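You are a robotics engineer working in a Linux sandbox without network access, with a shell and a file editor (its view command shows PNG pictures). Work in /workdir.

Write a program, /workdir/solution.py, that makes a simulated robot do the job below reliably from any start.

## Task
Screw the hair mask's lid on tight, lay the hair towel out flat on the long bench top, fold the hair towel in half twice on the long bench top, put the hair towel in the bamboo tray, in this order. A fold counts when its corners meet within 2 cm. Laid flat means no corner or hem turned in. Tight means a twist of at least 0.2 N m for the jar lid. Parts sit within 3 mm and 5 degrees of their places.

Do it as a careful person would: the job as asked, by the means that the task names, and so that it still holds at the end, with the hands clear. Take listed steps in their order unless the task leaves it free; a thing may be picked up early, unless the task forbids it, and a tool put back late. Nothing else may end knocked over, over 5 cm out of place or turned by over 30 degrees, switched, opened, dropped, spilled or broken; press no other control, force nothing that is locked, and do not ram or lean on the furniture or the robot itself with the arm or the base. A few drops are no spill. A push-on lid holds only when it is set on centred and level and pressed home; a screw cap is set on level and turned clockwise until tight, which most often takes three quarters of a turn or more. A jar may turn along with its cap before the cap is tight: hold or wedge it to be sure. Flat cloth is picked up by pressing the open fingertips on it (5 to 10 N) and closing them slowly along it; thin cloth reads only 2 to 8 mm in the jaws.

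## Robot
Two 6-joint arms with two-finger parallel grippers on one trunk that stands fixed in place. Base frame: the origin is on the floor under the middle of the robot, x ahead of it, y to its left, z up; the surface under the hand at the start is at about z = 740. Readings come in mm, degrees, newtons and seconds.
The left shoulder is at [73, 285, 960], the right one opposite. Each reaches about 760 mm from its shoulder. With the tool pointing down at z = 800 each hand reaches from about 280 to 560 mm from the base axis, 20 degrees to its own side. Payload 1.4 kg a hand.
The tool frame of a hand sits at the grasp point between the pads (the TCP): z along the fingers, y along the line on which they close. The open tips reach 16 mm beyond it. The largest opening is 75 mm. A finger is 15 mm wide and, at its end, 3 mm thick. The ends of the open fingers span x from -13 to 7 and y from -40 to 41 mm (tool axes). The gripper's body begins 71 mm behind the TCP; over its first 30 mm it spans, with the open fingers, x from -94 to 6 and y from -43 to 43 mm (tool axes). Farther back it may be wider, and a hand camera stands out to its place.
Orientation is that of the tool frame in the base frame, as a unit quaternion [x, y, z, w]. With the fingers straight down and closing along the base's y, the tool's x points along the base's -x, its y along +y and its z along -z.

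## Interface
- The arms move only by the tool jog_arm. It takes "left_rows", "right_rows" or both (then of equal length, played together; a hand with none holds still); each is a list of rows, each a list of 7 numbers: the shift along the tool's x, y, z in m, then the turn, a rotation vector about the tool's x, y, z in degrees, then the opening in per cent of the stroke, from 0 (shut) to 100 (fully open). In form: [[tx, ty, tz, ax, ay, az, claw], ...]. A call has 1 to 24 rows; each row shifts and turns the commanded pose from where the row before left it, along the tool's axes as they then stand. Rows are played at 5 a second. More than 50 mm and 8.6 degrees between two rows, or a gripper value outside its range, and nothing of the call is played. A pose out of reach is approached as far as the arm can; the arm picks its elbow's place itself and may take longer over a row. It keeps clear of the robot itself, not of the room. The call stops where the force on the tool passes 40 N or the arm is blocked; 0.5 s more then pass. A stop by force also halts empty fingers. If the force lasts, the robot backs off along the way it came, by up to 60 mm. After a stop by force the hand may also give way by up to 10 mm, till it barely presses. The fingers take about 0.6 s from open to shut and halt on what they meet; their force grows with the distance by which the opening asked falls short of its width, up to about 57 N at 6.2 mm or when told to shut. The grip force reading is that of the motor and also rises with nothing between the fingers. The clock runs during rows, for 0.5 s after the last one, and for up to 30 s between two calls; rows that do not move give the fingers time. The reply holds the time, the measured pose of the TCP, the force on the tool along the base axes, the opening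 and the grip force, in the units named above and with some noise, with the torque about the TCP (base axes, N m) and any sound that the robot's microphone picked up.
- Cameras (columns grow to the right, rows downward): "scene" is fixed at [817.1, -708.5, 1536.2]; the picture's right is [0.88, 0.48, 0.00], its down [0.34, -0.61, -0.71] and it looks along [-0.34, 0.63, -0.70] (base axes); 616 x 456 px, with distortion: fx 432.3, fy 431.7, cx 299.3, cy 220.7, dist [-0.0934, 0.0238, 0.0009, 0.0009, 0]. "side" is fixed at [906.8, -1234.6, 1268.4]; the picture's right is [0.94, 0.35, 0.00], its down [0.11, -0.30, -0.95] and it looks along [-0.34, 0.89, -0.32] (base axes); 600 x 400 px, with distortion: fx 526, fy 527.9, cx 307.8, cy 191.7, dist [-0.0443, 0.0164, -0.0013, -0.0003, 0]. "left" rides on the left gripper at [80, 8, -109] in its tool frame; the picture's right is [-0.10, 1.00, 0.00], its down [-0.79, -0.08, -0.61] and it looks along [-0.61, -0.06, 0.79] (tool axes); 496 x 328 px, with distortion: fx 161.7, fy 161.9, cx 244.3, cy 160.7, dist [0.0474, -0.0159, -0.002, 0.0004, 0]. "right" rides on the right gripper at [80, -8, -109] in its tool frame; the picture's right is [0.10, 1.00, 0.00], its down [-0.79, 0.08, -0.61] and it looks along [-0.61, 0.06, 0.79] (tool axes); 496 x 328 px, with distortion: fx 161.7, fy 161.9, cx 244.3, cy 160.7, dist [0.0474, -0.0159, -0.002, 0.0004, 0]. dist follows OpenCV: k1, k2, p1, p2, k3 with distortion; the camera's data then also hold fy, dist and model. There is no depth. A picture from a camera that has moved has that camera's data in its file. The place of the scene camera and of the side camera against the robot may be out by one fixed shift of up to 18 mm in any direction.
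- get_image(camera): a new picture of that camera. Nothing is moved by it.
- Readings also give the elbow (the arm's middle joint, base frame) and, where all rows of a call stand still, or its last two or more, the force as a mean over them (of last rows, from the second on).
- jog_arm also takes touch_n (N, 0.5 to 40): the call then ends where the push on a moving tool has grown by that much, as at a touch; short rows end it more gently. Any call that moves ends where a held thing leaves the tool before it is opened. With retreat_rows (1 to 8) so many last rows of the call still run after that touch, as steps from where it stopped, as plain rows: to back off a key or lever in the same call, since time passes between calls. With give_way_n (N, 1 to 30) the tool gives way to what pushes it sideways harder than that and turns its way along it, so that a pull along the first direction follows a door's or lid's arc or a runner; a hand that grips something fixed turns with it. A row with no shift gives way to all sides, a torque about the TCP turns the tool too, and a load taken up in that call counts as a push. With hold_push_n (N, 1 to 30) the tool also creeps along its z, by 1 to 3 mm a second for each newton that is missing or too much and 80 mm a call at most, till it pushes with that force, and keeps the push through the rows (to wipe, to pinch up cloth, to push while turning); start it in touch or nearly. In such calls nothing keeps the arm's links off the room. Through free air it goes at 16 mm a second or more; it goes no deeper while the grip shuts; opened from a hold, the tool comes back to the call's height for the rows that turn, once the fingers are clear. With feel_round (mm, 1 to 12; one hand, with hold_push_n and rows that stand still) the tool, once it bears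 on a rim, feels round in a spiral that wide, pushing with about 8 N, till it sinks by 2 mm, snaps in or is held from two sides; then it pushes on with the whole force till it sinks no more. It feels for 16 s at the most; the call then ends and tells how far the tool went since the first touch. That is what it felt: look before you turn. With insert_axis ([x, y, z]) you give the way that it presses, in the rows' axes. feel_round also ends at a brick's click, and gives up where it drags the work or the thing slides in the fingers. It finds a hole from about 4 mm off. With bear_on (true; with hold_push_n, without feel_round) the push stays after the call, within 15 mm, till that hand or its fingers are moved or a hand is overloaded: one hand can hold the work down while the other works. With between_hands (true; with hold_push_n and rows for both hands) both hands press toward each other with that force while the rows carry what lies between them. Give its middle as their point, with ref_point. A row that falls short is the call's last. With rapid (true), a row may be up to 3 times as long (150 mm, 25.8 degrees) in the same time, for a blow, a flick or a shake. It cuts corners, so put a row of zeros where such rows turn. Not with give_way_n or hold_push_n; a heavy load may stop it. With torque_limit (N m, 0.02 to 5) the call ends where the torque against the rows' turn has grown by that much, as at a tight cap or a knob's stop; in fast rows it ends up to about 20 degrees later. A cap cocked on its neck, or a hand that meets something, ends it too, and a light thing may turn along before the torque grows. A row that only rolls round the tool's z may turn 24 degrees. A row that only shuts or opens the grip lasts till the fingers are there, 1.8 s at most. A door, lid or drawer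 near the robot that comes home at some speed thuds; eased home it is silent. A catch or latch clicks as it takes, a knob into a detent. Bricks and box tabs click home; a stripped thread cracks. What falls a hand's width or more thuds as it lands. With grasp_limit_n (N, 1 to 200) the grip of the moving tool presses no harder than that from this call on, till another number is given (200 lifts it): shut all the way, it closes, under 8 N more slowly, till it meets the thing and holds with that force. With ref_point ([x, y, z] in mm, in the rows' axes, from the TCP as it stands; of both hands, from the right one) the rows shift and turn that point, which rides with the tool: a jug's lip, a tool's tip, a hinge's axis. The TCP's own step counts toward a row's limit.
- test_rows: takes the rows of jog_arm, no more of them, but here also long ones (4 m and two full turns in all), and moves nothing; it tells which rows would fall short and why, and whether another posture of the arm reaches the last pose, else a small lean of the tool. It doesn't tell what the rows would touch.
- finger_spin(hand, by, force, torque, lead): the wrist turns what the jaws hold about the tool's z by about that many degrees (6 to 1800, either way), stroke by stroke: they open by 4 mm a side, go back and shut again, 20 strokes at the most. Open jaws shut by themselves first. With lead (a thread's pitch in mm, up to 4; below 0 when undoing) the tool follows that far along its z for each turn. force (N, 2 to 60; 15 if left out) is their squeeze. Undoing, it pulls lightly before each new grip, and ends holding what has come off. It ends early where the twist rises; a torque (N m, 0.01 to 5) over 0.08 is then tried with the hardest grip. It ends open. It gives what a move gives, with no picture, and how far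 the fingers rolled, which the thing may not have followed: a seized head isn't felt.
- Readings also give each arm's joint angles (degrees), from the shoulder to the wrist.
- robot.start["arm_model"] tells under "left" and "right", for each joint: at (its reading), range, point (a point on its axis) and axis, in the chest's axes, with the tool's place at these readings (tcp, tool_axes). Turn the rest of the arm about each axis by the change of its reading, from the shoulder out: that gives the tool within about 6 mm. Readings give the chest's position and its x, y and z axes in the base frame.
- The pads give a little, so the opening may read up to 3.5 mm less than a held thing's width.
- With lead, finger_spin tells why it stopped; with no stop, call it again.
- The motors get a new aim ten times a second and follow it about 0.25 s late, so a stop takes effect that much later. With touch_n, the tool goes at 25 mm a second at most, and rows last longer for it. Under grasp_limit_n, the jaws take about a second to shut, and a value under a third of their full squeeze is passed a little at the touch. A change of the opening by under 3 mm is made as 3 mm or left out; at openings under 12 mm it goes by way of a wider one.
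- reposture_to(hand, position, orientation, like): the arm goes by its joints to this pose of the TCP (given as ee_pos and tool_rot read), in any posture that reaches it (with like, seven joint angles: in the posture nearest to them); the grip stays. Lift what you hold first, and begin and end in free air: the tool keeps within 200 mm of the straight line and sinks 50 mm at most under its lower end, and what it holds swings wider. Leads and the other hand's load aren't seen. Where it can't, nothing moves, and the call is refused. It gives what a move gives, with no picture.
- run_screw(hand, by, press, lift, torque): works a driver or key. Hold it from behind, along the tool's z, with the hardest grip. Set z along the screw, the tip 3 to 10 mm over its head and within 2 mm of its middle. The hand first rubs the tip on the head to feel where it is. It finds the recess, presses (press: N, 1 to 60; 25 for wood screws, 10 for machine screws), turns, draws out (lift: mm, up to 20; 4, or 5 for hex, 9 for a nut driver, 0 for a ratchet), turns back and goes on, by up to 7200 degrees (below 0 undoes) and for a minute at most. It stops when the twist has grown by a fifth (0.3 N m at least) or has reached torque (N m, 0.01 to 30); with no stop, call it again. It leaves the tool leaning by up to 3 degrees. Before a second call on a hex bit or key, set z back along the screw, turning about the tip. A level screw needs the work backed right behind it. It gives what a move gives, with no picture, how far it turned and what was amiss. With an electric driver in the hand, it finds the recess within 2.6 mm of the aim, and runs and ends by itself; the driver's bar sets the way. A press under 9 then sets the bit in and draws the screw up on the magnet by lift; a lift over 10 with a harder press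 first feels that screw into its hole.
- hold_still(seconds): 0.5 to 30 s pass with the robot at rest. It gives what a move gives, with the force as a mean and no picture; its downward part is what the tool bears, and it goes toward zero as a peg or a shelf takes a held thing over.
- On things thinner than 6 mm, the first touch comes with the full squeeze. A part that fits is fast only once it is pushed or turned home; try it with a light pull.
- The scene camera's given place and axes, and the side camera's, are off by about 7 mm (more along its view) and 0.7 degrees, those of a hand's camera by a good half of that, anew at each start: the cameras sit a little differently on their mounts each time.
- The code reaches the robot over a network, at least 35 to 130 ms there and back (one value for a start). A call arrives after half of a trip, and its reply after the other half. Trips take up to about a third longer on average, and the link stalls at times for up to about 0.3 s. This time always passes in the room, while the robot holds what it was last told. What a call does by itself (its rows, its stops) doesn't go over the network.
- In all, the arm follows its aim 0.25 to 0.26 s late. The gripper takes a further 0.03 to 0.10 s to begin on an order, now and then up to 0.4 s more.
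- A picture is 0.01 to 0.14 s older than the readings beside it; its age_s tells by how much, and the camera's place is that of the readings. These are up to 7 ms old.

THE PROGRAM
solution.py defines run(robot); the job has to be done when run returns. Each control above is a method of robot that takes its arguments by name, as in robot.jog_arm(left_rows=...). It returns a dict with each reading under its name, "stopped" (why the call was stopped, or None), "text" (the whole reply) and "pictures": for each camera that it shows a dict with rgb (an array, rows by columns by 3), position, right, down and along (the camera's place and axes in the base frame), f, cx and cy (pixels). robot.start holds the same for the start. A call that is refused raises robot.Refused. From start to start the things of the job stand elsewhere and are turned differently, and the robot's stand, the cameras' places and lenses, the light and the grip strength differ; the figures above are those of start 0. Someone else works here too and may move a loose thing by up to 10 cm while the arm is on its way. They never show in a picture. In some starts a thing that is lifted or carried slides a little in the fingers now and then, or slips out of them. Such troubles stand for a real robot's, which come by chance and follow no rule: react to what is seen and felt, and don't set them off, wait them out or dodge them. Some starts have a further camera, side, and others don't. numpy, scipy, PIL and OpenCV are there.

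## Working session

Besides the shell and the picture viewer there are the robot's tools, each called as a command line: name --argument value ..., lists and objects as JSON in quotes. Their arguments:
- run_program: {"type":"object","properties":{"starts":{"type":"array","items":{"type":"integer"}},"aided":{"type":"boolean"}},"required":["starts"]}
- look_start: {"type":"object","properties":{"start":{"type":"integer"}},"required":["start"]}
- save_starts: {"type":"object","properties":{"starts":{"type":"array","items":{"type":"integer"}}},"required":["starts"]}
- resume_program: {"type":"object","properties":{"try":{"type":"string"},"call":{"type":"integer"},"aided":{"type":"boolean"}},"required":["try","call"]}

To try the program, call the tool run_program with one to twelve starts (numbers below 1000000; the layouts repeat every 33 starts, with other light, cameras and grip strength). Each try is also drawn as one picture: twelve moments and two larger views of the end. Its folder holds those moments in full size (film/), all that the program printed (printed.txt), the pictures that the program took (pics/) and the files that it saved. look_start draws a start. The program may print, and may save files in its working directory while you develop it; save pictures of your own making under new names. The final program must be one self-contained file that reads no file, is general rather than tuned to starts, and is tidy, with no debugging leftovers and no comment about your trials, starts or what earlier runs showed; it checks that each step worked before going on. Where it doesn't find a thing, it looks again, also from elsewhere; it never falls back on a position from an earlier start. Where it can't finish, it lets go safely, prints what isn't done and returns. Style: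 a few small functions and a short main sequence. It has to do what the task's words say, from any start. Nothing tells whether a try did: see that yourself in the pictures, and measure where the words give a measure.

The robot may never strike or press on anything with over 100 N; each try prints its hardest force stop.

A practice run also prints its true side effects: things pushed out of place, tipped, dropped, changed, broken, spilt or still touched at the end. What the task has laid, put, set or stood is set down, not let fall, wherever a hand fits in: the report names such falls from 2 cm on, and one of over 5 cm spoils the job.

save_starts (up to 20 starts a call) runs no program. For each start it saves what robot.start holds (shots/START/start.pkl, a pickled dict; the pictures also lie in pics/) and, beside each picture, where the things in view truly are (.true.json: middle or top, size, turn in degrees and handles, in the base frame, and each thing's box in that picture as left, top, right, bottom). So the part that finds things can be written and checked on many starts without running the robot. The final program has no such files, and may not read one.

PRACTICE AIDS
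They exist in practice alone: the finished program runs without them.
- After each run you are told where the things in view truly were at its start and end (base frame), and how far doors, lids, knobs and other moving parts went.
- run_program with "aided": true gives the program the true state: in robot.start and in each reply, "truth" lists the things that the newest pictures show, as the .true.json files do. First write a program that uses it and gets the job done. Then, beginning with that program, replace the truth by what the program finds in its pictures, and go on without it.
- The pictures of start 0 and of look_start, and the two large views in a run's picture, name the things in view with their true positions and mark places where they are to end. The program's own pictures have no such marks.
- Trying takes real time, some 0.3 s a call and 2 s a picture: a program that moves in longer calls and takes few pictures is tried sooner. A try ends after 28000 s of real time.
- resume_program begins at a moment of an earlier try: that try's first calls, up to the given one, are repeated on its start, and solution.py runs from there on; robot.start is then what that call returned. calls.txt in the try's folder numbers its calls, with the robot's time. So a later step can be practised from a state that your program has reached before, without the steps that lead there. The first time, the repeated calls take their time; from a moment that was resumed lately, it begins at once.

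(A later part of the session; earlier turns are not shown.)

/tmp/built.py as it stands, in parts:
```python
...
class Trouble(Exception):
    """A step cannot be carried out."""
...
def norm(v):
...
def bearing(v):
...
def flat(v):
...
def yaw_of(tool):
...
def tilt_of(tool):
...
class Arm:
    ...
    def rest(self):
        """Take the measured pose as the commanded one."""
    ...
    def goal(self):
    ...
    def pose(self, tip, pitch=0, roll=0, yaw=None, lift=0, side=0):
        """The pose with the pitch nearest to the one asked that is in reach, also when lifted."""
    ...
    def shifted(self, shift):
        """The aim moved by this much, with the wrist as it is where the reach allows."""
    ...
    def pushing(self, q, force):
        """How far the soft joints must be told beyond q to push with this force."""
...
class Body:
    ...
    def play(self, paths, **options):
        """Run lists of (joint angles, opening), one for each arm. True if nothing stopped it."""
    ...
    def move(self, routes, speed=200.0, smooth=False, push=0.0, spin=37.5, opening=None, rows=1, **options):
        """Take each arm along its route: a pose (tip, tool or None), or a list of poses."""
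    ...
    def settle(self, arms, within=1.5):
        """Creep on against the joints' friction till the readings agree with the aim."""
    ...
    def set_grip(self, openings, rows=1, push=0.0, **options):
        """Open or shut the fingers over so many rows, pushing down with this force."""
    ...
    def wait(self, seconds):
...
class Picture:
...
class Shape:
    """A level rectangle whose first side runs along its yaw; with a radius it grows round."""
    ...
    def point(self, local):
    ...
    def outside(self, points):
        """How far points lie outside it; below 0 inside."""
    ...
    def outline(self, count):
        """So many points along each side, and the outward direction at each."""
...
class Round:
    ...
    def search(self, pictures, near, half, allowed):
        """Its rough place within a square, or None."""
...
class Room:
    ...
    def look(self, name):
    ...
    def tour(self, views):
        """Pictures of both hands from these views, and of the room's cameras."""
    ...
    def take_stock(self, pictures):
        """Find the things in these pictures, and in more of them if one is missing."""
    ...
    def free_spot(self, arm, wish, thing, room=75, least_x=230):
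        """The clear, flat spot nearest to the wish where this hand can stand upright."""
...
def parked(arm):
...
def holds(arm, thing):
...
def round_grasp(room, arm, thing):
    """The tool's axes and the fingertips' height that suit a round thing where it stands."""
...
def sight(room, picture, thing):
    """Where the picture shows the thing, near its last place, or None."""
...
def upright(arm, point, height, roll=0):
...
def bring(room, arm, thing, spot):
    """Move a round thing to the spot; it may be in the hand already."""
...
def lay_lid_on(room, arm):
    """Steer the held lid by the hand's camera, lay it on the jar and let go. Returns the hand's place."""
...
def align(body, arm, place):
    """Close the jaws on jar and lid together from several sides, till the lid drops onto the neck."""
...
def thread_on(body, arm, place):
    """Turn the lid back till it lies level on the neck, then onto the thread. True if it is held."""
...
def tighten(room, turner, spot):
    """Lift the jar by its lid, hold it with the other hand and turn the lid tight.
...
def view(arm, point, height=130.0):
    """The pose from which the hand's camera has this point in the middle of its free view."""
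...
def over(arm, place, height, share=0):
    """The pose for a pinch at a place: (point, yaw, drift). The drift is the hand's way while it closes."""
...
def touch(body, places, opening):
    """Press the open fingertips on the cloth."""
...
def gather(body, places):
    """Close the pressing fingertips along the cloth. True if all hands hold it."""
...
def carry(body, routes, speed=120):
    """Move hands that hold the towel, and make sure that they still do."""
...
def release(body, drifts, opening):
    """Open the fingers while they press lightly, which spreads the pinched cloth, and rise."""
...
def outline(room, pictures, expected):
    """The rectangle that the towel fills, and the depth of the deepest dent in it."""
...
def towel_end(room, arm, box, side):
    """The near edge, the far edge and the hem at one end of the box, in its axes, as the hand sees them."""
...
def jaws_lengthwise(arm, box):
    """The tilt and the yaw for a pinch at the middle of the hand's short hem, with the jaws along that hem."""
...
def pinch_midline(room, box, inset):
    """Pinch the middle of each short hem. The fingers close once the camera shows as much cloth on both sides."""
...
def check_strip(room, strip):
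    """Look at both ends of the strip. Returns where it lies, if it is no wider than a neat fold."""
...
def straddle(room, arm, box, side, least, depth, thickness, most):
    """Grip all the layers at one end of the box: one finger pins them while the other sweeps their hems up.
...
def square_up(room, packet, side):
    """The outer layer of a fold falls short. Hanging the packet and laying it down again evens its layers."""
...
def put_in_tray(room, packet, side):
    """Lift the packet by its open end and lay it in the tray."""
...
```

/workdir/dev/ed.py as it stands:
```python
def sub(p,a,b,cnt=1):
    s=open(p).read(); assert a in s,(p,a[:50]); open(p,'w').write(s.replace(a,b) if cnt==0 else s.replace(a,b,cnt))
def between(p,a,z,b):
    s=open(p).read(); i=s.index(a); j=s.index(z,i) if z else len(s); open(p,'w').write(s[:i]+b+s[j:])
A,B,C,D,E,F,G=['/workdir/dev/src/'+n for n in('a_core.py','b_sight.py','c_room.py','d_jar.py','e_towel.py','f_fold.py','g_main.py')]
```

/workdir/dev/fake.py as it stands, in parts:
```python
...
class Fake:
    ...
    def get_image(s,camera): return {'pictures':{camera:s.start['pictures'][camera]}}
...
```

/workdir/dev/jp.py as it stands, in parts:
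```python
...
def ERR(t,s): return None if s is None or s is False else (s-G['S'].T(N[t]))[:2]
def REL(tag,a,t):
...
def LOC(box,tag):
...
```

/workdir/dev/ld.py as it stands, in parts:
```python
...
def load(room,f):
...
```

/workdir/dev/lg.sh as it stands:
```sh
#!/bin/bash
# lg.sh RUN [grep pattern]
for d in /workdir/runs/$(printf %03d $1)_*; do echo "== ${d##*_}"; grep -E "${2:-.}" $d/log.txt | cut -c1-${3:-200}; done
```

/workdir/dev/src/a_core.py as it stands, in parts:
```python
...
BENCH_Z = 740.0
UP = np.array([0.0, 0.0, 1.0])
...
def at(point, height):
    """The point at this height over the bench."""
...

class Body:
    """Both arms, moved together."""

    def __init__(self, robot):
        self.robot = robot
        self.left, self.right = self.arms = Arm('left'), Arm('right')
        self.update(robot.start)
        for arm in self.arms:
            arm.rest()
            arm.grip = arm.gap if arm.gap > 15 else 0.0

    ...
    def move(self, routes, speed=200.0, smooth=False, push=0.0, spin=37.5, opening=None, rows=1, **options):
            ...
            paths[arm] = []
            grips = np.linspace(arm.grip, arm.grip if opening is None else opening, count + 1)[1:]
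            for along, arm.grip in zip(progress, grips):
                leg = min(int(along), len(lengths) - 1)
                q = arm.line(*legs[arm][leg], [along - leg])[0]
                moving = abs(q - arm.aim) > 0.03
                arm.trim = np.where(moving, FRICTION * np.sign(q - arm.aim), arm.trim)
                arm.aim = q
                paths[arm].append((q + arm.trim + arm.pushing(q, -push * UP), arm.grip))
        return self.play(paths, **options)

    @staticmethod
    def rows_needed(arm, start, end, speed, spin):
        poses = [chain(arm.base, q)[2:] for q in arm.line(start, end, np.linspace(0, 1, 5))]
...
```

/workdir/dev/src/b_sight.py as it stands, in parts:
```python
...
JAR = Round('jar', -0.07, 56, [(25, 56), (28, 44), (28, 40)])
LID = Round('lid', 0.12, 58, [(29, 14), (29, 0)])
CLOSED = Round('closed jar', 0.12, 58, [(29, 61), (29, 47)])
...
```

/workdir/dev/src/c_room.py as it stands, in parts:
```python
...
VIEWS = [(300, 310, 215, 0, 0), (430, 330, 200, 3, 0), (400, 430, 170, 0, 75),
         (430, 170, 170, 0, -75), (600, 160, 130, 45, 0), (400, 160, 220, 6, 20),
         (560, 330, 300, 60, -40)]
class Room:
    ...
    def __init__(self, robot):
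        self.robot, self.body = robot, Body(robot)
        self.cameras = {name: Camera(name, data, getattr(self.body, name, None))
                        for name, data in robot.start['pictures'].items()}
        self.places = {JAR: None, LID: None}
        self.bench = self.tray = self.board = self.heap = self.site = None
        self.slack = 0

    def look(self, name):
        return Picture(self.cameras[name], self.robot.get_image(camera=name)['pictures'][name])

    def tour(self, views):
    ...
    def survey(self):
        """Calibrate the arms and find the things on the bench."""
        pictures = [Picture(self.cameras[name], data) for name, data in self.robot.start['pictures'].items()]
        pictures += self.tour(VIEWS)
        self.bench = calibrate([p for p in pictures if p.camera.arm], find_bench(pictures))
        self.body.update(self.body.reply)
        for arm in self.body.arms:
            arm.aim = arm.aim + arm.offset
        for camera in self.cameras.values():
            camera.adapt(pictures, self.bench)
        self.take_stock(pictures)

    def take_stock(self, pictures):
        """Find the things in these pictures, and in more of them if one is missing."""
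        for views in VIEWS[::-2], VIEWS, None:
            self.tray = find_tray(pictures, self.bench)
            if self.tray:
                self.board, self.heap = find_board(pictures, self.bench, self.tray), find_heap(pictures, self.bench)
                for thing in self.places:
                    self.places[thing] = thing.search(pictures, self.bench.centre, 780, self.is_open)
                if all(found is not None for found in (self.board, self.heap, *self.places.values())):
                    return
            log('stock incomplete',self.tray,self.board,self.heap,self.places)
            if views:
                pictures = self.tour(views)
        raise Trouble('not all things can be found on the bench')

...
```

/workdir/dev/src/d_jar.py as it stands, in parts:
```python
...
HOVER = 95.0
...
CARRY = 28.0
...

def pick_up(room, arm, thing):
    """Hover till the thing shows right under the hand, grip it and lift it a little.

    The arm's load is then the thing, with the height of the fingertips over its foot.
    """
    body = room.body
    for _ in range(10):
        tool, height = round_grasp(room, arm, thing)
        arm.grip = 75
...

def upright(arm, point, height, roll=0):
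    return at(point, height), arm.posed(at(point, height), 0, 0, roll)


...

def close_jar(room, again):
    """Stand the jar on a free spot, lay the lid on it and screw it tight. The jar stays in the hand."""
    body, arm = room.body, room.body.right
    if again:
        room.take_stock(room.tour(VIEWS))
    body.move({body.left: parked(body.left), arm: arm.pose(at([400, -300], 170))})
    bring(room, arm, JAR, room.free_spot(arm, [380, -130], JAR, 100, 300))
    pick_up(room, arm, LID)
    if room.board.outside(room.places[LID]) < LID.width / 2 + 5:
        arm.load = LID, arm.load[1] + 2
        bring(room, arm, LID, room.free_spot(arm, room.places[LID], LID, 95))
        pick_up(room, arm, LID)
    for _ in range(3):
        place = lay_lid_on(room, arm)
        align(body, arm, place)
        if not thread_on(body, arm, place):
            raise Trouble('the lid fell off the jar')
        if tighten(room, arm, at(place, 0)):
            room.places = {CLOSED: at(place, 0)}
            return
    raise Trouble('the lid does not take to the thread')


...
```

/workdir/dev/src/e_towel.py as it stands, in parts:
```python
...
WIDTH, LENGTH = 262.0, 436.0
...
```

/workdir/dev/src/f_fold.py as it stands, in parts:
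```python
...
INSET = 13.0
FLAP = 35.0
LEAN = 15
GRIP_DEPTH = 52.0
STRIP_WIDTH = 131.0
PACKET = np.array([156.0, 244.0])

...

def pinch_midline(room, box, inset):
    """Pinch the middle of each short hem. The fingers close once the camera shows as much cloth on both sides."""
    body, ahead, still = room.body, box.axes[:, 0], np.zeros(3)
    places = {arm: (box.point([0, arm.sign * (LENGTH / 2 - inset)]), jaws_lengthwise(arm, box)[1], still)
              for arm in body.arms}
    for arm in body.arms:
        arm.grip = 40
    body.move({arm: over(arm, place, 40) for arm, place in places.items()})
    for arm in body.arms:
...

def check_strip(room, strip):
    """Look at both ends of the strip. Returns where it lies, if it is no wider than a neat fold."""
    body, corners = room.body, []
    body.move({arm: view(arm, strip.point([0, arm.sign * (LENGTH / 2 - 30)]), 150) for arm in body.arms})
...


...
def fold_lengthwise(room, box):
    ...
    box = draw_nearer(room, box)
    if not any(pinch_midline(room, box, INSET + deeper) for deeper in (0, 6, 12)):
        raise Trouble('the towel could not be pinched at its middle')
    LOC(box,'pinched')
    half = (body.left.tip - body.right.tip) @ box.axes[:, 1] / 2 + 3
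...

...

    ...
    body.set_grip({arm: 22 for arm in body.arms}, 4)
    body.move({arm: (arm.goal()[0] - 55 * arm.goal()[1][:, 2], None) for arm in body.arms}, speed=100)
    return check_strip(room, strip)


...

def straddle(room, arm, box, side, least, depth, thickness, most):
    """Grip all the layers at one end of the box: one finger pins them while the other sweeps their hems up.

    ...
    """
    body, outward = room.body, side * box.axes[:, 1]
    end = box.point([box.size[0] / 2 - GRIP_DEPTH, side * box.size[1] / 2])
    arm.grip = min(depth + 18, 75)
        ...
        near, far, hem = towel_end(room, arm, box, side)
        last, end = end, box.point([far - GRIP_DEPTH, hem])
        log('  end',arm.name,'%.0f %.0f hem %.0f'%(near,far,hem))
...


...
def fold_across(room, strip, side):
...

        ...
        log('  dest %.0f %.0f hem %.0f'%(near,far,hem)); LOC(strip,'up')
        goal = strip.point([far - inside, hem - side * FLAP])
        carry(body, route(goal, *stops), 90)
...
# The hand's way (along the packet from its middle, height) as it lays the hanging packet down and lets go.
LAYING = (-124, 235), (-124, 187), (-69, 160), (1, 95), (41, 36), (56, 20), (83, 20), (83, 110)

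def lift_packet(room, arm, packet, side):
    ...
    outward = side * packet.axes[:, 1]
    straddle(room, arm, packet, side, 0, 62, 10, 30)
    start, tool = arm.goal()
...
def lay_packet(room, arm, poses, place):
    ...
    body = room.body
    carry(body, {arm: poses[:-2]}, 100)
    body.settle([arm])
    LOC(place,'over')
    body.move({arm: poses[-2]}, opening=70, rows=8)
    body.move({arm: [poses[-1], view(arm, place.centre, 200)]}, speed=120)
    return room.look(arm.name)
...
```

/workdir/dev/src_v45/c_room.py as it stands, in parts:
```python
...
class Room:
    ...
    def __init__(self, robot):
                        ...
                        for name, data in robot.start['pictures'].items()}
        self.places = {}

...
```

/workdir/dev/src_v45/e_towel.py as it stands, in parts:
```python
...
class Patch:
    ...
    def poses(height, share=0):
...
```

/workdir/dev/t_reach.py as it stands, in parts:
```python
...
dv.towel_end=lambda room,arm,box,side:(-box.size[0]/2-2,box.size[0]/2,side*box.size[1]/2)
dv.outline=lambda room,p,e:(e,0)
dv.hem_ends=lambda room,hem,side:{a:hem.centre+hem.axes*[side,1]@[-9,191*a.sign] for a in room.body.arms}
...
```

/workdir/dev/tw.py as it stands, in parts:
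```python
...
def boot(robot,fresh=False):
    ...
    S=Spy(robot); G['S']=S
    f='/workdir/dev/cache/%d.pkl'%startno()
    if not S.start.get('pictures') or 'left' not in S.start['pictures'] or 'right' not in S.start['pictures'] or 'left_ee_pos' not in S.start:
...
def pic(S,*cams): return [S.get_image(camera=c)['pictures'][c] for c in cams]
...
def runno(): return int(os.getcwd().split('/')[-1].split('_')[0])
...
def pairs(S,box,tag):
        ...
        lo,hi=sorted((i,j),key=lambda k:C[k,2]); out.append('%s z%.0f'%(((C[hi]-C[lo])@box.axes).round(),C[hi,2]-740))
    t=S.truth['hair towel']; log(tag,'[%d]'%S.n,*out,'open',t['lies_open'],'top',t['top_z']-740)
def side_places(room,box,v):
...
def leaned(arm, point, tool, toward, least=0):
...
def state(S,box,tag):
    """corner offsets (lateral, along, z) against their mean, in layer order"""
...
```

```bash
cd /workdir/dev; cp -r src src_v75; cat > _e.py <<'EOF'
from ed import *
sub(A,"""                paths[arm].append((q + arm.trim + arm.pushing(q, -push * UP), arm.grip))
        return self.play(paths, **options)
""","""                paths[arm].append((q + arm.trim + arm.pushing(q, -push * UP), arm.grip))
            if speed >= BRISK and not options:
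                paths[arm] += 2 * paths[arm][-1:]
        return self.play(paths, **options)
""")
sub(A,"""class Body:
    \"\"\"Both arms, moved together.\"\"\"
""","""# After a move this fast (mm/s) the soft arms get two more rows to stop swaying.
BRISK = 120.0


class Body:
    \"\"\"Both arms, moved together.\"\"\"
""")
sub(C,"""        return Picture(self.cameras[name], self.robot.get_image(camera=name)['pictures'][name])
""","""        \"\"\"A picture of this camera, taken anew if its arm had not come to rest.\"\"\"
        camera = self.cameras[name]
        for _ in range(3):
            picture = Picture(camera, self.robot.get_image(camera=name)['pictures'][name])
            if not camera.arm or norm(picture.tip - camera.arm.tip) < 1.2:
                break
            log('   sway',name,'%.1f'%norm(picture.tip - camera.arm.tip))
            self.body.wait(0.5)
        return picture
""")
sub(C,"""    def take_stock(self, pictures):
        \"\"\"Find the things in these pictures, and in more of them if one is missing.\"\"\"
""","""    def take_stock(self, pictures, *states):
        \"\"\"Find the things in these pictures, and in more of them if one is missing.

        The states are the sets of round things that may stand on the bench.
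        \"\"\"
""")
between(C,"                for thing in self.places:\n","            if views:","""                for things in states:
                    self.places = {thing: thing.search(pictures, self.bench.centre, 780, self.is_open)
                                   for thing in things}
                    if all(found is not None for found in (self.board, self.heap, *self.places.values())):
                        return
            log('stock incomplete')
""")
sub(C,"        self.take_stock(pictures)\n","        self.take_stock(pictures, [JAR, LID])\n")
sub(C,"self.places = {JAR: None, LID: None}","self.places = {}")
between(D,"def pick_up(","def upright(",'''def hover(room, arm, thing):
    """Follow the thing till it shows right under the hand. Returns its place."""
    for _ in range(8):
        tool = round_grasp(room, arm, thing)[0]
        arm.grip = 75
        room.body.move({arm: arm.pose(at(room.places[thing], HOVER), tilt_of(tool), yaw=yaw_of(tool))})
        seen = sight(room, room.look(arm.name), thing)
        log('seen',thing.name,seen,ERR(thing,seen),'tilt %.0f'%tilt_of(tool))
        if seen is None:
            room.take_stock(room.tour(VIEWS), list(room.places))
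            continue
        moved, room.places[thing] = norm(flat(seen - room.places[thing])), seen
        if moved <= 4:
            return seen
    raise Trouble('the %s cannot be made out from above' % thing.name)


def pick_up(room, arm, thing):
    """Grip the thing and lift it a little.

    The arm's load is then the thing, with the height of the fingertips over its foot.
    """
    body = room.body
    for _ in range(4):
        foot = hover(room, arm, thing)
        tool, height = round_grasp(room, arm, thing)
        if body.move({arm: [(at(foot, height + 70), tool), (at(foot, height), tool)]}, speed=120):
            body.settle([arm])
            body.set_grip({arm: 0}, 5)
            REL('gripped',arm,thing)
            body.move({arm: (at(foot, height + CARRY), tool)}, speed=100)
            if holds(arm, thing):
                arm.load = thing, height - (foot[2] - BENCH_Z)
                return
            body.move({arm: (at(foot, height), tool)})
        body.set_grip({arm: 75}, 3)
        body.move({arm: (at(foot, height + 70), tool)})
    raise Trouble('the %s could not be picked up' % thing.name)


''')
between(D,"def close_jar(",None,'''def fetch_lid(room, arm):
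    """Stand the jar on a free spot and pick up the lid, from the bare bench so that it is held level."""
    bring(room, arm, JAR, room.free_spot(arm, [380, -130], JAR, 100, 300))
    pick_up(room, arm, LID)
    if room.board.outside(room.places[LID]) < LID.width / 2 + 5:
        arm.load = LID, arm.load[1] + 2
        bring(room, arm, LID, room.free_spot(arm, room.places[LID], LID, 95))
        pick_up(room, arm, LID)


def close_jar(room, again):
    """Lay the lid on the jar, unless it is there from an earlier go, and screw it tight. The jar stays in the hand."""
    body, arm = room.body, room.body.right
    if again:
        room.take_stock(room.tour(VIEWS), [JAR, LID], [CLOSED])
    body.move({body.left: parked(body.left), arm: arm.pose(at([400, -300], 170))})
    if LID in room.places:
        fetch_lid(room, arm)
    for _ in range(3):
        place = at(lay_lid_on(room, arm) if arm.load else hover(room, arm, CLOSED), 0)
        room.places = {JAR: place}
        align(body, arm, place)
        if not thread_on(body, arm, place):
            raise Trouble('the lid fell off the jar')
        if tighten(room, arm, place):
            room.places = {CLOSED: place}
            return
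    raise Trouble('the lid does not take to the thread')


def stow_jar(room, again):
    """Stand the closed jar where the towel will not touch it."""
    arm = room.body.right
    if again:
        room.take_stock(room.tour(VIEWS), [CLOSED])
    bring(room, arm, CLOSED, room.free_spot(arm, [180, -600], CLOSED, 55))
''')
between(F,"def pinch_midline(","def check_strip(",'''def pinch_middle(room, arm, box):
    """Pinch the middle of the hand's short hem, so that the camera shows as much cloth on either side."""
    def excess():
        near, far, _ = towel_end(room, arm, box, arm.sign)
        log('   edges %.0f %.0f'%(near,far))
        return near + far - 2 * (arm.tip - box.centre) @ box.axes[:, 0]

    body, yaw, still = room.body, jaws_lengthwise(arm, box)[1], np.zeros(3)
    near, far, hem = towel_end(room, arm, box, arm.sign)
    log('  first',arm.name,'%.0f %.0f hem %.0f'%(near,far,hem))
    if far - near < WIDTH - 16:
        raise Trouble('a hem of the towel is turned in')
    across, inset, bias = (near + far) / 2 + 4, INSET, 4.0
    for attempt in range(8):
        place = {arm: (box.point([across, hem - arm.sign * inset]), yaw, still)}
        touch(body, place, 40)
        miss = excess() / 2 + bias
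        log('  touch',arm.name,'miss %.1f'%miss)
        across += np.clip(miss, -10, 10)
        if abs(miss) > 2.5 + attempt / 2:
            body.move({arm: arm.shifted(20 * UP)})
            continue
        if gather(body, place):
            skew = excess()
            log('  after',arm.name,'skew %.0f'%skew); LOC(box,'tried')
            if abs(skew + 2) < 11 + attempt:
                return
            across, bias = across + skew / 6, bias + skew / 6
        else:
            inset += 5
        release(body, {arm: still}, 60)
    raise Trouble('the towel could not be pinched at its middle')


''')
sub(F,"""    if not any(pinch_midline(room, box, INSET + deeper) for deeper in (0, 6, 12)):
        raise Trouble('the towel could not be pinched at its middle')
""","""    body.move({arm: over(arm, (box.point([0, arm.sign * (LENGTH / 2 - INSET)]), jaws_lengthwise(arm, box)[1], 0), 40)
               for arm in body.arms}, opening=40)
    for arm in body.arms:
        pinch_middle(room, arm, box)
""")
sub(F,"""    body.move({arm: (arm.goal()[0] - 55 * arm.goal()[1][:, 2], None) for arm in body.arms}, speed=100)
""","""    body.move({arm: leaned(arm, arm.goal()[0] - 55 * arm.goal()[1][:, 2], arm.goal()[1], -strip.axes[:, 0])
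               for arm in body.arms}, speed=100)
""")
sub(F,"FLAP = 35.0","FLAP = 43.0")
sub(F,"def straddle(room, arm, box, side, least, depth, thickness, most):","def straddle(room, arm, box, side, least, depth, thickness, most, inside=GRIP_DEPTH):")
sub(F,"end = box.point([box.size[0] / 2 - GRIP_DEPTH, side * box.size[1] / 2])","end = box.point([box.size[0] / 2 - inside, side * box.size[1] / 2])")
sub(F,"box.point([far - GRIP_DEPTH, hem])","box.point([far - inside, hem])")
sub(F,"straddle(room, arm, packet, side, 0, 62, 10, 30)","straddle(room, arm, packet, side, 0, 62, 10, 30, PACKET_DEPTH)")
sub(F,"GRIP_DEPTH = 52.0\n","GRIP_DEPTH = 52.0\nPACKET_DEPTH = 52.0\n")
sub(F,"goal = strip.point([far - inside, hem - side * FLAP])","goal = strip.point([far - inside + 3, hem - side * FLAP])")
sub(F,"(41, 36), (56, 20), (83, 20), (83, 110)","(41, 36), (56, 20), (69, 20), (83, 20), (83, 110)")
sub(F,"""    carry(body, {arm: poses[:-2]}, 100)
""","""    carry(body, {arm: poses[:-3]}, 100)
""")
sub(F,"""    body.move({arm: poses[-2]}, opening=70, rows=8)
""","""    body.move({arm: poses[-3]}, 60, opening=40, rows=8)
    body.move({arm: poses[-2]}, 60, opening=70, rows=3)
""")
EOF
python _e.py; sed -i 's/^dv.outline=/dv.pinch_middle=lambda room,arm,box:(touch(room.body,{arm:(box.point([4,arm.sign*205]),jaws_lengthwise(arm,box)[1],np.zeros(3))},40),room.body.set_grip({arm:0}))\ndv.outline=/' t_reach.py; export OMP_NUM_THREADS=1 OPENBLAS_NUM_THREADS=1; python t_reach.py 10 0 8 9 13 | cut -c1-220
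cd ..; cat > solution.py <<'EOF'
import sys; sys.path.insert(0,'/workdir/dev')
from tw import *
OLD=dv.LAYING; MID=(-124,235),(-124,187),(-69,160),(-4,95),(26,55),(36,45),(68,34),(88,34),(88,110)
VAR={0:(68,OLD),1:(52,MID),2:(68,MID),3:(38,OLD)}
@guard
def run(S,room,b):
    G['b']=b; room.places={CLOSED:np.array([250,-560,740.])}; room.slack=30
    V=(runno()-76)//2; dv.PACKET_DEPTH,dv.LAYING=VAR[V]
    a=b.left; a.grip=75; pic(S,'left','right'); C=S.C(); c=np.array(S.truth['hair towel']['centre'])
    box=Shape(c,bearing(C.mean(0)-c)-62,(131,218))
    b.move({b.right:parked(b.right),a:view(a,box.centre,200)})
    box=outline(room,[room.look(a.name)],box)[0]; state(S,box,'V%d start'%V)
    box=square_up(room,box,1); state(S,box,'V%d bench'%V)
    try: put_in_tray(room,box,1)
    except Trouble as e: log('## trouble',e)
    state(S,outline(room,[room.look(a.name)],Shape(room.tray.centre,room.tray.yaw-90+180*(np.cos(np.radians(room.tray.yaw))<0),(131,218)))[0],'V%d tray'%V)
EOF
```

```text
0 yaw -10 strip [-55.  -0.] tray 76 board 33 r t9 D100 bench [-25.  90.] [32, 30, 30] turned 0 shift 0 r0 253 x0 313 lean -12 roll -80 leeway 1.9 t 168
8 yaw -10 strip [-45.  -0.] tray 70 board 35 r t4 D80 bench [-25.  90.] [33, 30, 30] turned 0 shift 20 r0 244 x0 300 lean -14 roll -68 leeway 2.2 t 166
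9 yaw -5 strip [-35.   0.] tray 48 board 15 r t10 D0 bench [-50.   0.] [47, 32, 30] turned 0 shift 0 r0 297 x0 334 lean -4 roll -61 leeway 2.5 t 166
13 yaw 0 strip [-55.   0.] tray 85 board 32 r t14 D20 bench [-50.  60.] [34, 30, 30] turned 0 shift 0 r0 292 x0 352 lean -8 roll -98 leeway -0.8 t 171
```

resume_program --try "runs/063_start44" --call 333 --aided true

```text
start 44: the program ran to its end; ended at 625 s after 97 calls; force stops 0; side effects: none; picture: runs/076_start44/film.png
truly, at the start (base frame, mm): hair mask jar middle [474.0, -156.0, 768.0], turned -115.0 degrees; jar lid middle [480.0, -275.0, 747.0], turned 86.0 degrees; hair towel middle [653.0, -370.0, 760.0], its own corners [[598.0, -269.0, 743.0], [722.0, -289.0, 743.0], [768.0, -333.0, 756.0], [550.0, -402.0, 745.0]], 28% lying open; long bench top top [635.0, 135.0, 740.0], turned -90.0 degrees; towel basket top [463.0, 317.0, 745.0], turned -100.0 degrees; jar board middle [354.0, -330.0, 744.0], turned -111.0 degrees; bamboo tray middle [463.0, 317.0, 755.0], turned -100.0 degrees
truly, at the end (base frame, mm): hair mask jar middle [274.0, -526.0, 768.0], turned -78.0 degrees; jar lid middle [274.0, -526.0, 792.0], turned -43.0 degrees; hair towel middle [469.0, 338.0, 759.0], its own corners [[544.0, 263.0, 749.0], [533.0, 261.0, 748.0], [552.0, 273.0, 766.0], [551.0, 268.0, 756.0]], 24% lying open; long bench top top [635.0, 135.0, 740.0], turned -90.0 degrees; towel basket top [463.0, 317.0, 745.0], turned -100.0 degrees; bamboo tray middle [463.0, 317.0, 755.0], turned -100.0 degrees; jar board middle [354.0, -330.0, 744.0], turned -111.0 degrees
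```

resume_program --try "runs/063_start47" --call 316 --aided true

```text
start 47: the program ran to its end; ended at 557 s after 75 calls; force stops 0; side effects: none; picture: runs/077_start47/film.png
truly, at the start (base frame, mm): hair mask jar middle [458.0, -316.0, 768.0], turned -129.0 degrees; jar lid middle [313.0, -406.0, 752.0], turned 141.0 degrees; hair towel middle [648.0, -372.0, 758.0], its own corners [[640.0, -240.0, 752.0], [741.0, -302.0, 743.0], [776.0, -395.0, 753.0], [557.0, -466.0, 743.0]], 34% lying open; long bench top top [635.0, 135.0, 740.0], turned -90.0 degrees; towel basket top [465.0, 351.0, 745.0], turned -91.0 degrees; jar board middle [336.0, -303.0, 744.0], turned -110.0 degrees
truly, at the end (base frame, mm): hair mask jar middle [272.0, -527.0, 768.0], turned -73.0 degrees; jar lid middle [272.0, -527.0, 792.0], turned 122.0 degrees; hair towel middle [470.0, 374.0, 759.0], its own corners [[573.0, 331.0, 748.0], [576.0, 325.0, 753.0], [587.0, 330.0, 756.0], [573.0, 336.0, 766.0]], 25% lying open; long bench top top [635.0, 135.0, 740.0], turned -90.0 degrees; towel basket top [465.0, 351.0, 745.0], turned -91.0 degrees; bamboo tray middle [465.0, 351.0, 755.0], turned -91.0 degrees; jar board middle [336.0, -303.0, 744.0], turned -110.0 degrees
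```

```bash
cd /workdir; ls runs | tail -2; for r in 76 77; do bash dev/lg.sh $r '##|ERR|CHECK|sway|straddled|over' 150; done
```

```text
076_start44
077_start47
== start44
   sway left 2.2
   sway left 2.2
   sway left 2.1
## V0 start along [ 1. -8.  1.  6.] lat [ 5.  4. -5. -4.] z [ 8.  3. 20. 13.] | pairs 13 all 16
   sway left 1.3
   sway left 1.4
   sway left 1.4
    straddled [33] (64,88,8) (66,84,3) (58,99,50) (59,93,15) top 58.0 tips [ 4. 70. 10. 12.]
    over [36] (58,71,18) (59,65,10) (52,84,59) (52,76,24) top 65.0 tips [ 1. 56. 20. 12.]
   sway left 2.3
   sway left 2.4
   sway left 2.4
CHECK on the bench [144.3 231.6] dent 28 at [-6.5 -6.4] 0.1
## V0 bench along [-4. -8.  8.  4.] lat [ 3.  4. -6. -2.] z [ 9.  3. 25. 15.] | pairs 18 all 18
   sway left 1.3
   sway left 1.4
   sway left 1.4
   sway left 1.2
    straddled [68] (69,77,3) (71,71,7) (61,81,27) (61,80,5) top 54.0 tips [17. 62.  9. 14.]
   sway left 3.1
   sway left 3.1
   sway left 3.0
    over [82] (42,75,13) (48,70,15) (40,71,45) (35,81,21) top 63.0 tips [-2. 55. 23. 13.]
   sway left 1.4
   sway left 1.4
   sway left 1.4
CHECK in the tray [145.3 230.1] dent 21 at [-20.9  15.2] 6.2
   sway left 1.4
   sway left 1.4
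   sway left 1.3
## V0 tray along [ -1. -11.   6.   6.] lat [ 3.  6. -7. -2.] z [ 9.  8. 26. 16.] | pairs 22 all 22
== start47
   sway left 2.2
   sway left 2.2
   sway left 2.0
## V0 start along [ 1. -1.  8. -7.] lat [ 1.  4.  1. -6.] z [ 3.  8. 14. 22.] | pairs 16 all 16
    straddled [26] (42,99,3) (51,92,3) (59,89,20) (47,100,55) top 55.0 tips [ 1. 69. 10. 12.]
    over [31] (43,80,3) (48,74,8) (58,75,29) (44,87,64) top 64.0 tips [-1. 56. 19. 12.]
   sway left 1.7
   sway left 1.8
   sway left 1.7
CHECK on the bench [149.6 222.4] dent 16 at [ 0.1 -9.7] 2.0
## V0 bench along [ 1. -7. -2.  8.] lat [-5. -6.  9.  1.] z [ 3.  8. 20. 44.] | pairs 16 all 17
    straddled [56] (49,65,5) (42,70,20) (58,78,29) (47,89,68) top 68.0 tips [24. 55.  8. 15.]
   sway left 3.0
   sway left 3.0
   sway left 2.9
    over [70] (19,66,21) (15,68,37) (32,74,48) (12,75,88) top 88.0 tips [-3. 57. 24. 14.]
CHECK in the tray [149.3 221.5] dent 16 at [-24.   22.7] 12.3
## trouble the towel hangs over the rim of the tray
## V0 tray along [-4. -2.  9. -3.] lat [-1.  5.  3. -6.] z [ 8. 13. 16. 26.] | pairs 15 all 15
```

```bash
cd /workdir; wc -l dev/src/*; cat dev/src/a_core.py
```

```text
  345 dev/src/a_core.py
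  344 dev/src/b_sight.py
  131 dev/src/c_room.py
  298 dev/src/d_jar.py
  386 dev/src/e_towel.py
  362 dev/src/f_fold.py
   61 dev/src/g_main.py
 1927 total
"""Screw the hair mask's lid on, lay the towel flat, fold it twice and put it in the tray.

Lengths are in mm and angles in degrees, in the robot's base frame.
"""
import itertools
import re

import cv2
import numpy as np
from scipy.ndimage import map_coordinates
from scipy.optimize import least_squares
from scipy.spatial.transform import Rotation

BENCH_Z = 740.0
UP = np.array([0.0, 0.0, 1.0])


class Trouble(Exception):
    """A step cannot be carried out."""


# ------------------------------------------------------------------ geometry

def turn(axis, degrees):
    """Rotation matrix about the x (0), y (1) or z (2) axis."""
    c, s = np.cos(np.radians(degrees)), np.sin(np.radians(degrees))
    i, j = (axis + 1) % 3, (axis + 2) % 3
    m = np.eye(3)
    m[i, i], m[i, j], m[j, i], m[j, j] = c, -s, s, c
    return m


def rotation(vector):
    return Rotation.from_rotvec(vector, degrees=True).as_matrix()


def rotation_vector(matrix):
    return Rotation.from_matrix(matrix).as_rotvec(degrees=True)


def norm(v):
    return np.linalg.norm(v, axis=-1)


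def unit(v):
    return v / np.maximum(norm(v), 1e-9)[..., None]


def bearing(v):
    return np.degrees(np.arctan2(v[1], v[0]))


def heading(degrees):
    return turn(2, degrees)[:, 0]


def wrap(degrees, period=360):
    return (degrees + period / 2) % period - period / 2


def at(point, height):
    """The point at this height over the bench."""
    return np.array([point[0], point[1], BENCH_Z + height])


def flat(v):
    return np.array([v[0], v[1], 0.0])


# ---------------------------------------------------------------- kinematics

DOWN = np.diag([-1.0, 1.0, -1.0])
SHOULDER, UPPER_ARM, FOREARM, WRIST, ELBOW_BEND = 20.0, 264.0, 252.3, 73.9, 13.76
TOOL = np.array([44.0, 0.0, 166.4])
TIP = np.array([-3.0, 0.0, 16.0])
LOW = np.array([-140, -85, 24, -86, -84, -115])
HIGH = np.array([140, 112, 168, 86, 84, 115])
STIFFNESS = np.array([80, 80, 80, 10, 10, 10])
FRICTION = np.array([0.2, 0.55, 0.35, 0.25, 0.1, 0.33])


def wrist_turn(pitch, side, roll):
    return turn(1, -pitch) @ turn(0, side) @ turn(2, roll) @ DOWN


def chain(base, q):
    """Places and axes of the six joints, then the fingertips' place and the tool's axes."""
    plane = turn(2, q[0])
    shoulder = base + plane[:, 0] * SHOULDER
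    elbow = shoulder + plane @ turn(1, q[1])[:, 2] * UPPER_ARM
    wrist = elbow + plane @ turn(1, q[1] + q[2] - ELBOW_BEND)[:, 2] * FOREARM
    link = plane @ turn(1, q[1] + q[2] + q[3] - 180)
    centre = wrist - link[:, 2] * WRIST
    tool = link @ wrist_turn(0, q[4], q[5])
    places = np.array([base, shoulder, elbow, wrist, centre, centre])
    axes = np.array([UP, plane[:, 1], plane[:, 1], plane[:, 1], link[:, 0], -tool[:, 2]])
    return places, axes, centre + tool @ (TOOL + TIP), tool


def inverse(base, tip, tool):
    """Joint angles that put the fingertips there; beyond the reach the elbow is straight."""
    centre = tip - tool @ (TOOL + TIP) - base
    swing = bearing(centre)
    local = turn(2, -swing) @ tool
    side = np.degrees(np.arcsin(np.clip(local[1, 2], -1, 1)))
    pitch = np.degrees(np.arctan2(local[0, 2], -local[2, 2]))
    roll = bearing(wrist_turn(pitch, side, 0).T @ local @ [1, 0, 0] * [1, -1, 0])
    out = norm(centre[:2]) - SHOULDER - WRIST * np.sin(np.radians(pitch))
    up = centre[2] + WRIST * np.cos(np.radians(pitch))
    cosine = (out ** 2 + up ** 2 - UPPER_ARM ** 2 - FOREARM ** 2) / (2 * UPPER_ARM * FOREARM)
    bend = np.arccos(np.clip(cosine, -1, 1))
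    lean = np.degrees(np.arctan2(out, up)
                      - np.arctan2(FOREARM * np.sin(bend), UPPER_ARM + FOREARM * np.cos(bend)))
    elbow = np.degrees(bend) + ELBOW_BEND
    return np.array([swing, lean, elbow, 180 - pitch - lean - elbow, side, roll])


def leaning(yaw, tilt):
    """The tool pointing down and toward yaw, with both fingertips at one height."""
    return turn(2, yaw) @ turn(1, -tilt) @ DOWN


def yaw_of(tool):
    return bearing(tool[:, 1]) - 90


def tilt_of(tool):
    return np.degrees(np.arccos(np.clip(-tool[2, 2], -1, 1)))


class Arm:
    """One arm. Its poses are those of the point between the fingertips, as they truly are."""

    def __init__(self, name):
        self.name = name
        self.sign = 1 if name == 'left' else -1
        self.base = np.array([60.0, 300.0 * self.sign, 960.0])
        self.offset = np.zeros(6)
        self.grip = 75.0
        self.load = None

    def read(self, reply):
        tool = Rotation.from_quat(reply[self.name + '_tool_rot']).as_matrix()
        self.read_pose = np.array(reply[self.name + '_ee_pos']), tool
        self.q = inverse(self.base, self.read_pose[0] + tool @ TIP, tool) + self.offset
        self.tip, self.tool = chain(self.base, self.q)[2:]
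        self.gap = reply[self.name + '_finger_gap']
        self.force = np.array(reply[self.name + '_contact_force'])
        self.torque = np.array(reply[self.name + '_wrist_torque'])

    def rest(self):
        """Take the measured pose as the commanded one."""
        self.sent, self.aim, self.trim = self.read_pose, self.q, np.zeros(6)

    def goal(self):
        return chain(self.base, self.aim)[2:]

    def leeway(self, q):
        """Degrees to the nearest joint limit."""
        return min((q - self.offset - LOW).min(), (HIGH - q + self.offset).min())

    def reaches(self, tip, tool, margin=2.0):
        return self.leeway(inverse(self.base, tip, tool)) > margin

    def pose(self, tip, pitch=0, roll=0, yaw=None, lift=0, side=0):
        """The pose with the pitch nearest to the one asked that is in reach, also when lifted."""
        for tilt in sorted(range(-20, 130), key=lambda other: abs(other - pitch)):
            tool = self.posed(tip, tilt, side, roll) if yaw is None else leaning(yaw, tilt)
            if self.reaches(tip, tool) and (not lift or self.reaches(tip + lift * UP, tool)):
                return tip, tool
        raise Trouble('the %s hand cannot reach %s' % (self.name, tip.round()))

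    def shifted(self, shift):
        """The aim moved by this much, with the wrist as it is where the reach allows."""
        return self.pose(self.goal()[0] + shift, round(180 - self.aim[1:4].sum()), self.aim[5], side=self.aim[4])

    def posed(self, tip, pitch, side=0.0, roll=0.0):
        """The tool's axes for wrist angles given against the arm's own plane."""
        wrist = wrist_turn(pitch, side, roll)
        way = (tip - self.base)[:2]
        skew = np.clip((wrist @ (TOOL + TIP))[1] / norm(way), -1, 1)
        return turn(2, bearing(way) - np.degrees(np.arcsin(skew))) @ wrist

    def line(self, start, end, shares):
        """Joint angles along the straight line between two postures."""
        tips = [chain(self.base, q)[2] for q in (start, end)]
        wrists = [np.array([180 - q[1:4].sum(), q[4], q[5]]) for q in (start, end)]
        path = []
        for share in shares:
            tip = tips[0] + share * (tips[1] - tips[0])
            wrist = wrists[0] + share * (wrists[1] - wrists[0])
            for extra in range(0, 60, 2):
                q = inverse(self.base, tip, self.posed(tip, *(wrist + [extra, 0, 0])))
                if self.leeway(q) > min(0, self.leeway(start), self.leeway(end)) - 0.5:
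                    break
            else:
                q = start + share * (end - start)
            path.append(q)
        return path

    def pushing(self, q, force):
        """How far the soft joints must be told beyond q to push with this force."""
        places, axes, tip, _ = chain(self.base, q)
        torques = np.cross(axes, (tip - places) / 1000) @ force
        return np.degrees(torques / STIFFNESS)

    def row(self, q, grip):
        """The row that takes the commanded pose to these joint angles."""
        tip, tool = chain(self.base, np.clip(q - self.offset, LOW - 2, HIGH + 2))[2:]
        place, (last_place, last_tool) = tip - tool @ TIP, self.sent
        shift, spin = last_tool.T @ (place - last_place), rotation_vector(last_tool.T @ tool)
        shift, spin = shift / max(1, norm(shift) / 49.5), spin / max(1, norm(spin) / 8.5)
        self.sent = last_place + last_tool @ shift, last_tool @ rotation(spin)
        return [*map(float, shift / 1000), *map(float, spin), float(np.clip(grip / 0.75, 0, 100))]


# -------------------------------------------------------------------- motion

# After a move this fast (mm/s) the soft arms get two more rows to stop swaying.
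BRISK = 120.0


class Body:
    """Both arms, moved together."""

    def __init__(self, robot):
        self.robot = robot
        self.left, self.right = self.arms = Arm('left'), Arm('right')
        self.update(robot.start)
        for arm in self.arms:
            arm.rest()
            arm.grip = arm.gap if arm.gap > 15 else 0.0

    def other(self, arm):
        return self.left if arm is self.right else self.right

    def update(self, reply):
        self.reply = reply
        for arm in self.arms:
            arm.read(reply)

    def play(self, paths, **options):
        """Run lists of (joint angles, opening), one for each arm. True if nothing stopped it."""
        first = setbacks = 0
        while first < len(next(iter(paths.values()))):
            steps = {arm: [(arm.row(*step), arm.sent) for step in path[first:first + 24]]
                     for arm, path in paths.items()}
            self.update(self.robot.jog_arm(**options, **{
                arm.name + '_rows': [row for row, _ in steps[arm]] for arm in paths}))
            why = self.reply['stopped']
            short = dict(re.findall(r'(\w+) hand out of reach[^:]*: row (\d+)', self.reply['text']))
            if why and 'left the tool' not in why:
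                for arm in paths:
                    arm.rest()
                return False
            done = 24
            if why or short:
                # Thin cloth can read as lost while it is held, so the rest is played too.
                done = int(re.search(r'row (\d+)', why).group(1) if why else min(short.values(), key=int))
                setbacks += 1
                for arm in paths:
                    arm.sent = arm.read_pose if why or arm.name in short else steps[arm][done - 1][1]
            if setbacks > 8:
                for arm in paths:
                    arm.rest()
                raise Trouble('the arms cannot follow their way')
            first += max(1, done - bool(why))
        return True

    def allows(self, arm, tip, tool):
        """Whether the arm keeps clear of the robot itself in this pose."""
        tip, tool = chain(arm.base, inverse(arm.base, tip, tool) - arm.offset)[2:]
        place, axes = arm.sent
        row = [*axes.T @ (tip - tool @ TIP - place) / 1000, *rotation_vector(axes.T @ tool), 100]
        return 'would meet' not in self.robot.test_rows(**{arm.name + '_rows': [list(map(float, row))]})['text']

    def move(self, routes, speed=200.0, smooth=False, push=0.0, spin=37.5, opening=None, rows=1, **options):
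        """Take each arm along its route: a pose (tip, tool or None), or a list of poses."""
        legs = {}
        for arm, route in routes.items():
            stops = [arm.aim]
            for tip, tool in route if isinstance(route, list) else [route]:
                tool = chain(arm.base, stops[-1])[3] if tool is None else tool
                stops.append(inverse(arm.base, tip, tool))
                if arm.leeway(stops[-1]) < -3:
                    raise Trouble('the %s hand cannot reach %s' % (arm.name, tip.round()))
            legs[arm] = list(zip(stops, stops[1:]))
        lengths = np.max([[self.rows_needed(arm, *leg, speed, spin) for leg in legs[arm]]
                          for arm in legs], axis=0) + 1e-6
        count = max(rows, int(np.ceil(lengths.sum() * (1.5 if smooth else 1))))
        times = np.arange(1, count + 1) / count
        if smooth:
            times = times ** 2 * (3 - 2 * times)
        progress = np.interp(times * lengths.sum(), np.r_[0, lengths.cumsum()],
                             np.arange(len(lengths) + 1))
        paths = {}
        for arm in legs:
            paths[arm] = []
            grips = np.linspace(arm.grip, arm.grip if opening is None else opening, count + 1)[1:]
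            for along, arm.grip in zip(progress, grips):
                leg = min(int(along), len(lengths) - 1)
                q = arm.line(*legs[arm][leg], [along - leg])[0]
                moving = abs(q - arm.aim) > 0.03
                arm.trim = np.where(moving, FRICTION * np.sign(q - arm.aim), arm.trim)
                arm.aim = q
                paths[arm].append((q + arm.trim + arm.pushing(q, -push * UP), arm.grip))
            if speed >= BRISK and not options:
                paths[arm] += 2 * paths[arm][-1:]
        return self.play(paths, **options)

    @staticmethod
    def rows_needed(arm, start, end, speed, spin):
        poses = [chain(arm.base, q)[2:] for q in arm.line(start, end, np.linspace(0, 1, 5))]
        angle = 4 * max(norm(rotation_vector(a[1].T @ b[1])) for a, b in zip(poses, poses[1:]))
        return 5 * max(norm(poses[-1][0] - poses[0][0]) / speed, angle / spin)

    def settle(self, arms, within=1.5):
        """Creep on against the joints' friction till the readings agree with the aim."""
        for _ in range(4):
            late = [arm for arm in arms if norm(arm.goal()[0] - arm.tip) > within]
            if not late:
                return
            for arm in late:
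                miss = arm.aim - arm.q
                held = arm.trim + miss
                loose = FRICTION * np.sign(miss) * 0.8
                fresh = np.where(held * miss > loose * miss, held, loose)
                arm.trim = np.clip(np.where(abs(miss) > 0.08, fresh, arm.trim), -1.5, 1.5)
            self.play({arm: [(arm.aim + arm.trim, arm.grip)] for arm in late})

    def set_grip(self, openings, rows=1, push=0.0, **options):
        """Open or shut the fingers over so many rows, pushing down with this force."""
        paths = {}
        for arm, opening in openings.items():
            q = arm.aim + arm.trim + arm.pushing(arm.aim, -push * UP)
            paths[arm] = [(q, g) for g in np.linspace(arm.grip, opening, rows + 1)[1:]]
            arm.grip = opening
        return self.play(paths, **options)

    def press(self, arms, force):
        """Bear down with this force, without any other motion."""
        self.set_grip({arm: arm.grip for arm in arms}, 2, force)

    def wait(self, seconds):
        self.update(self.robot.hold_still(seconds=seconds))
```

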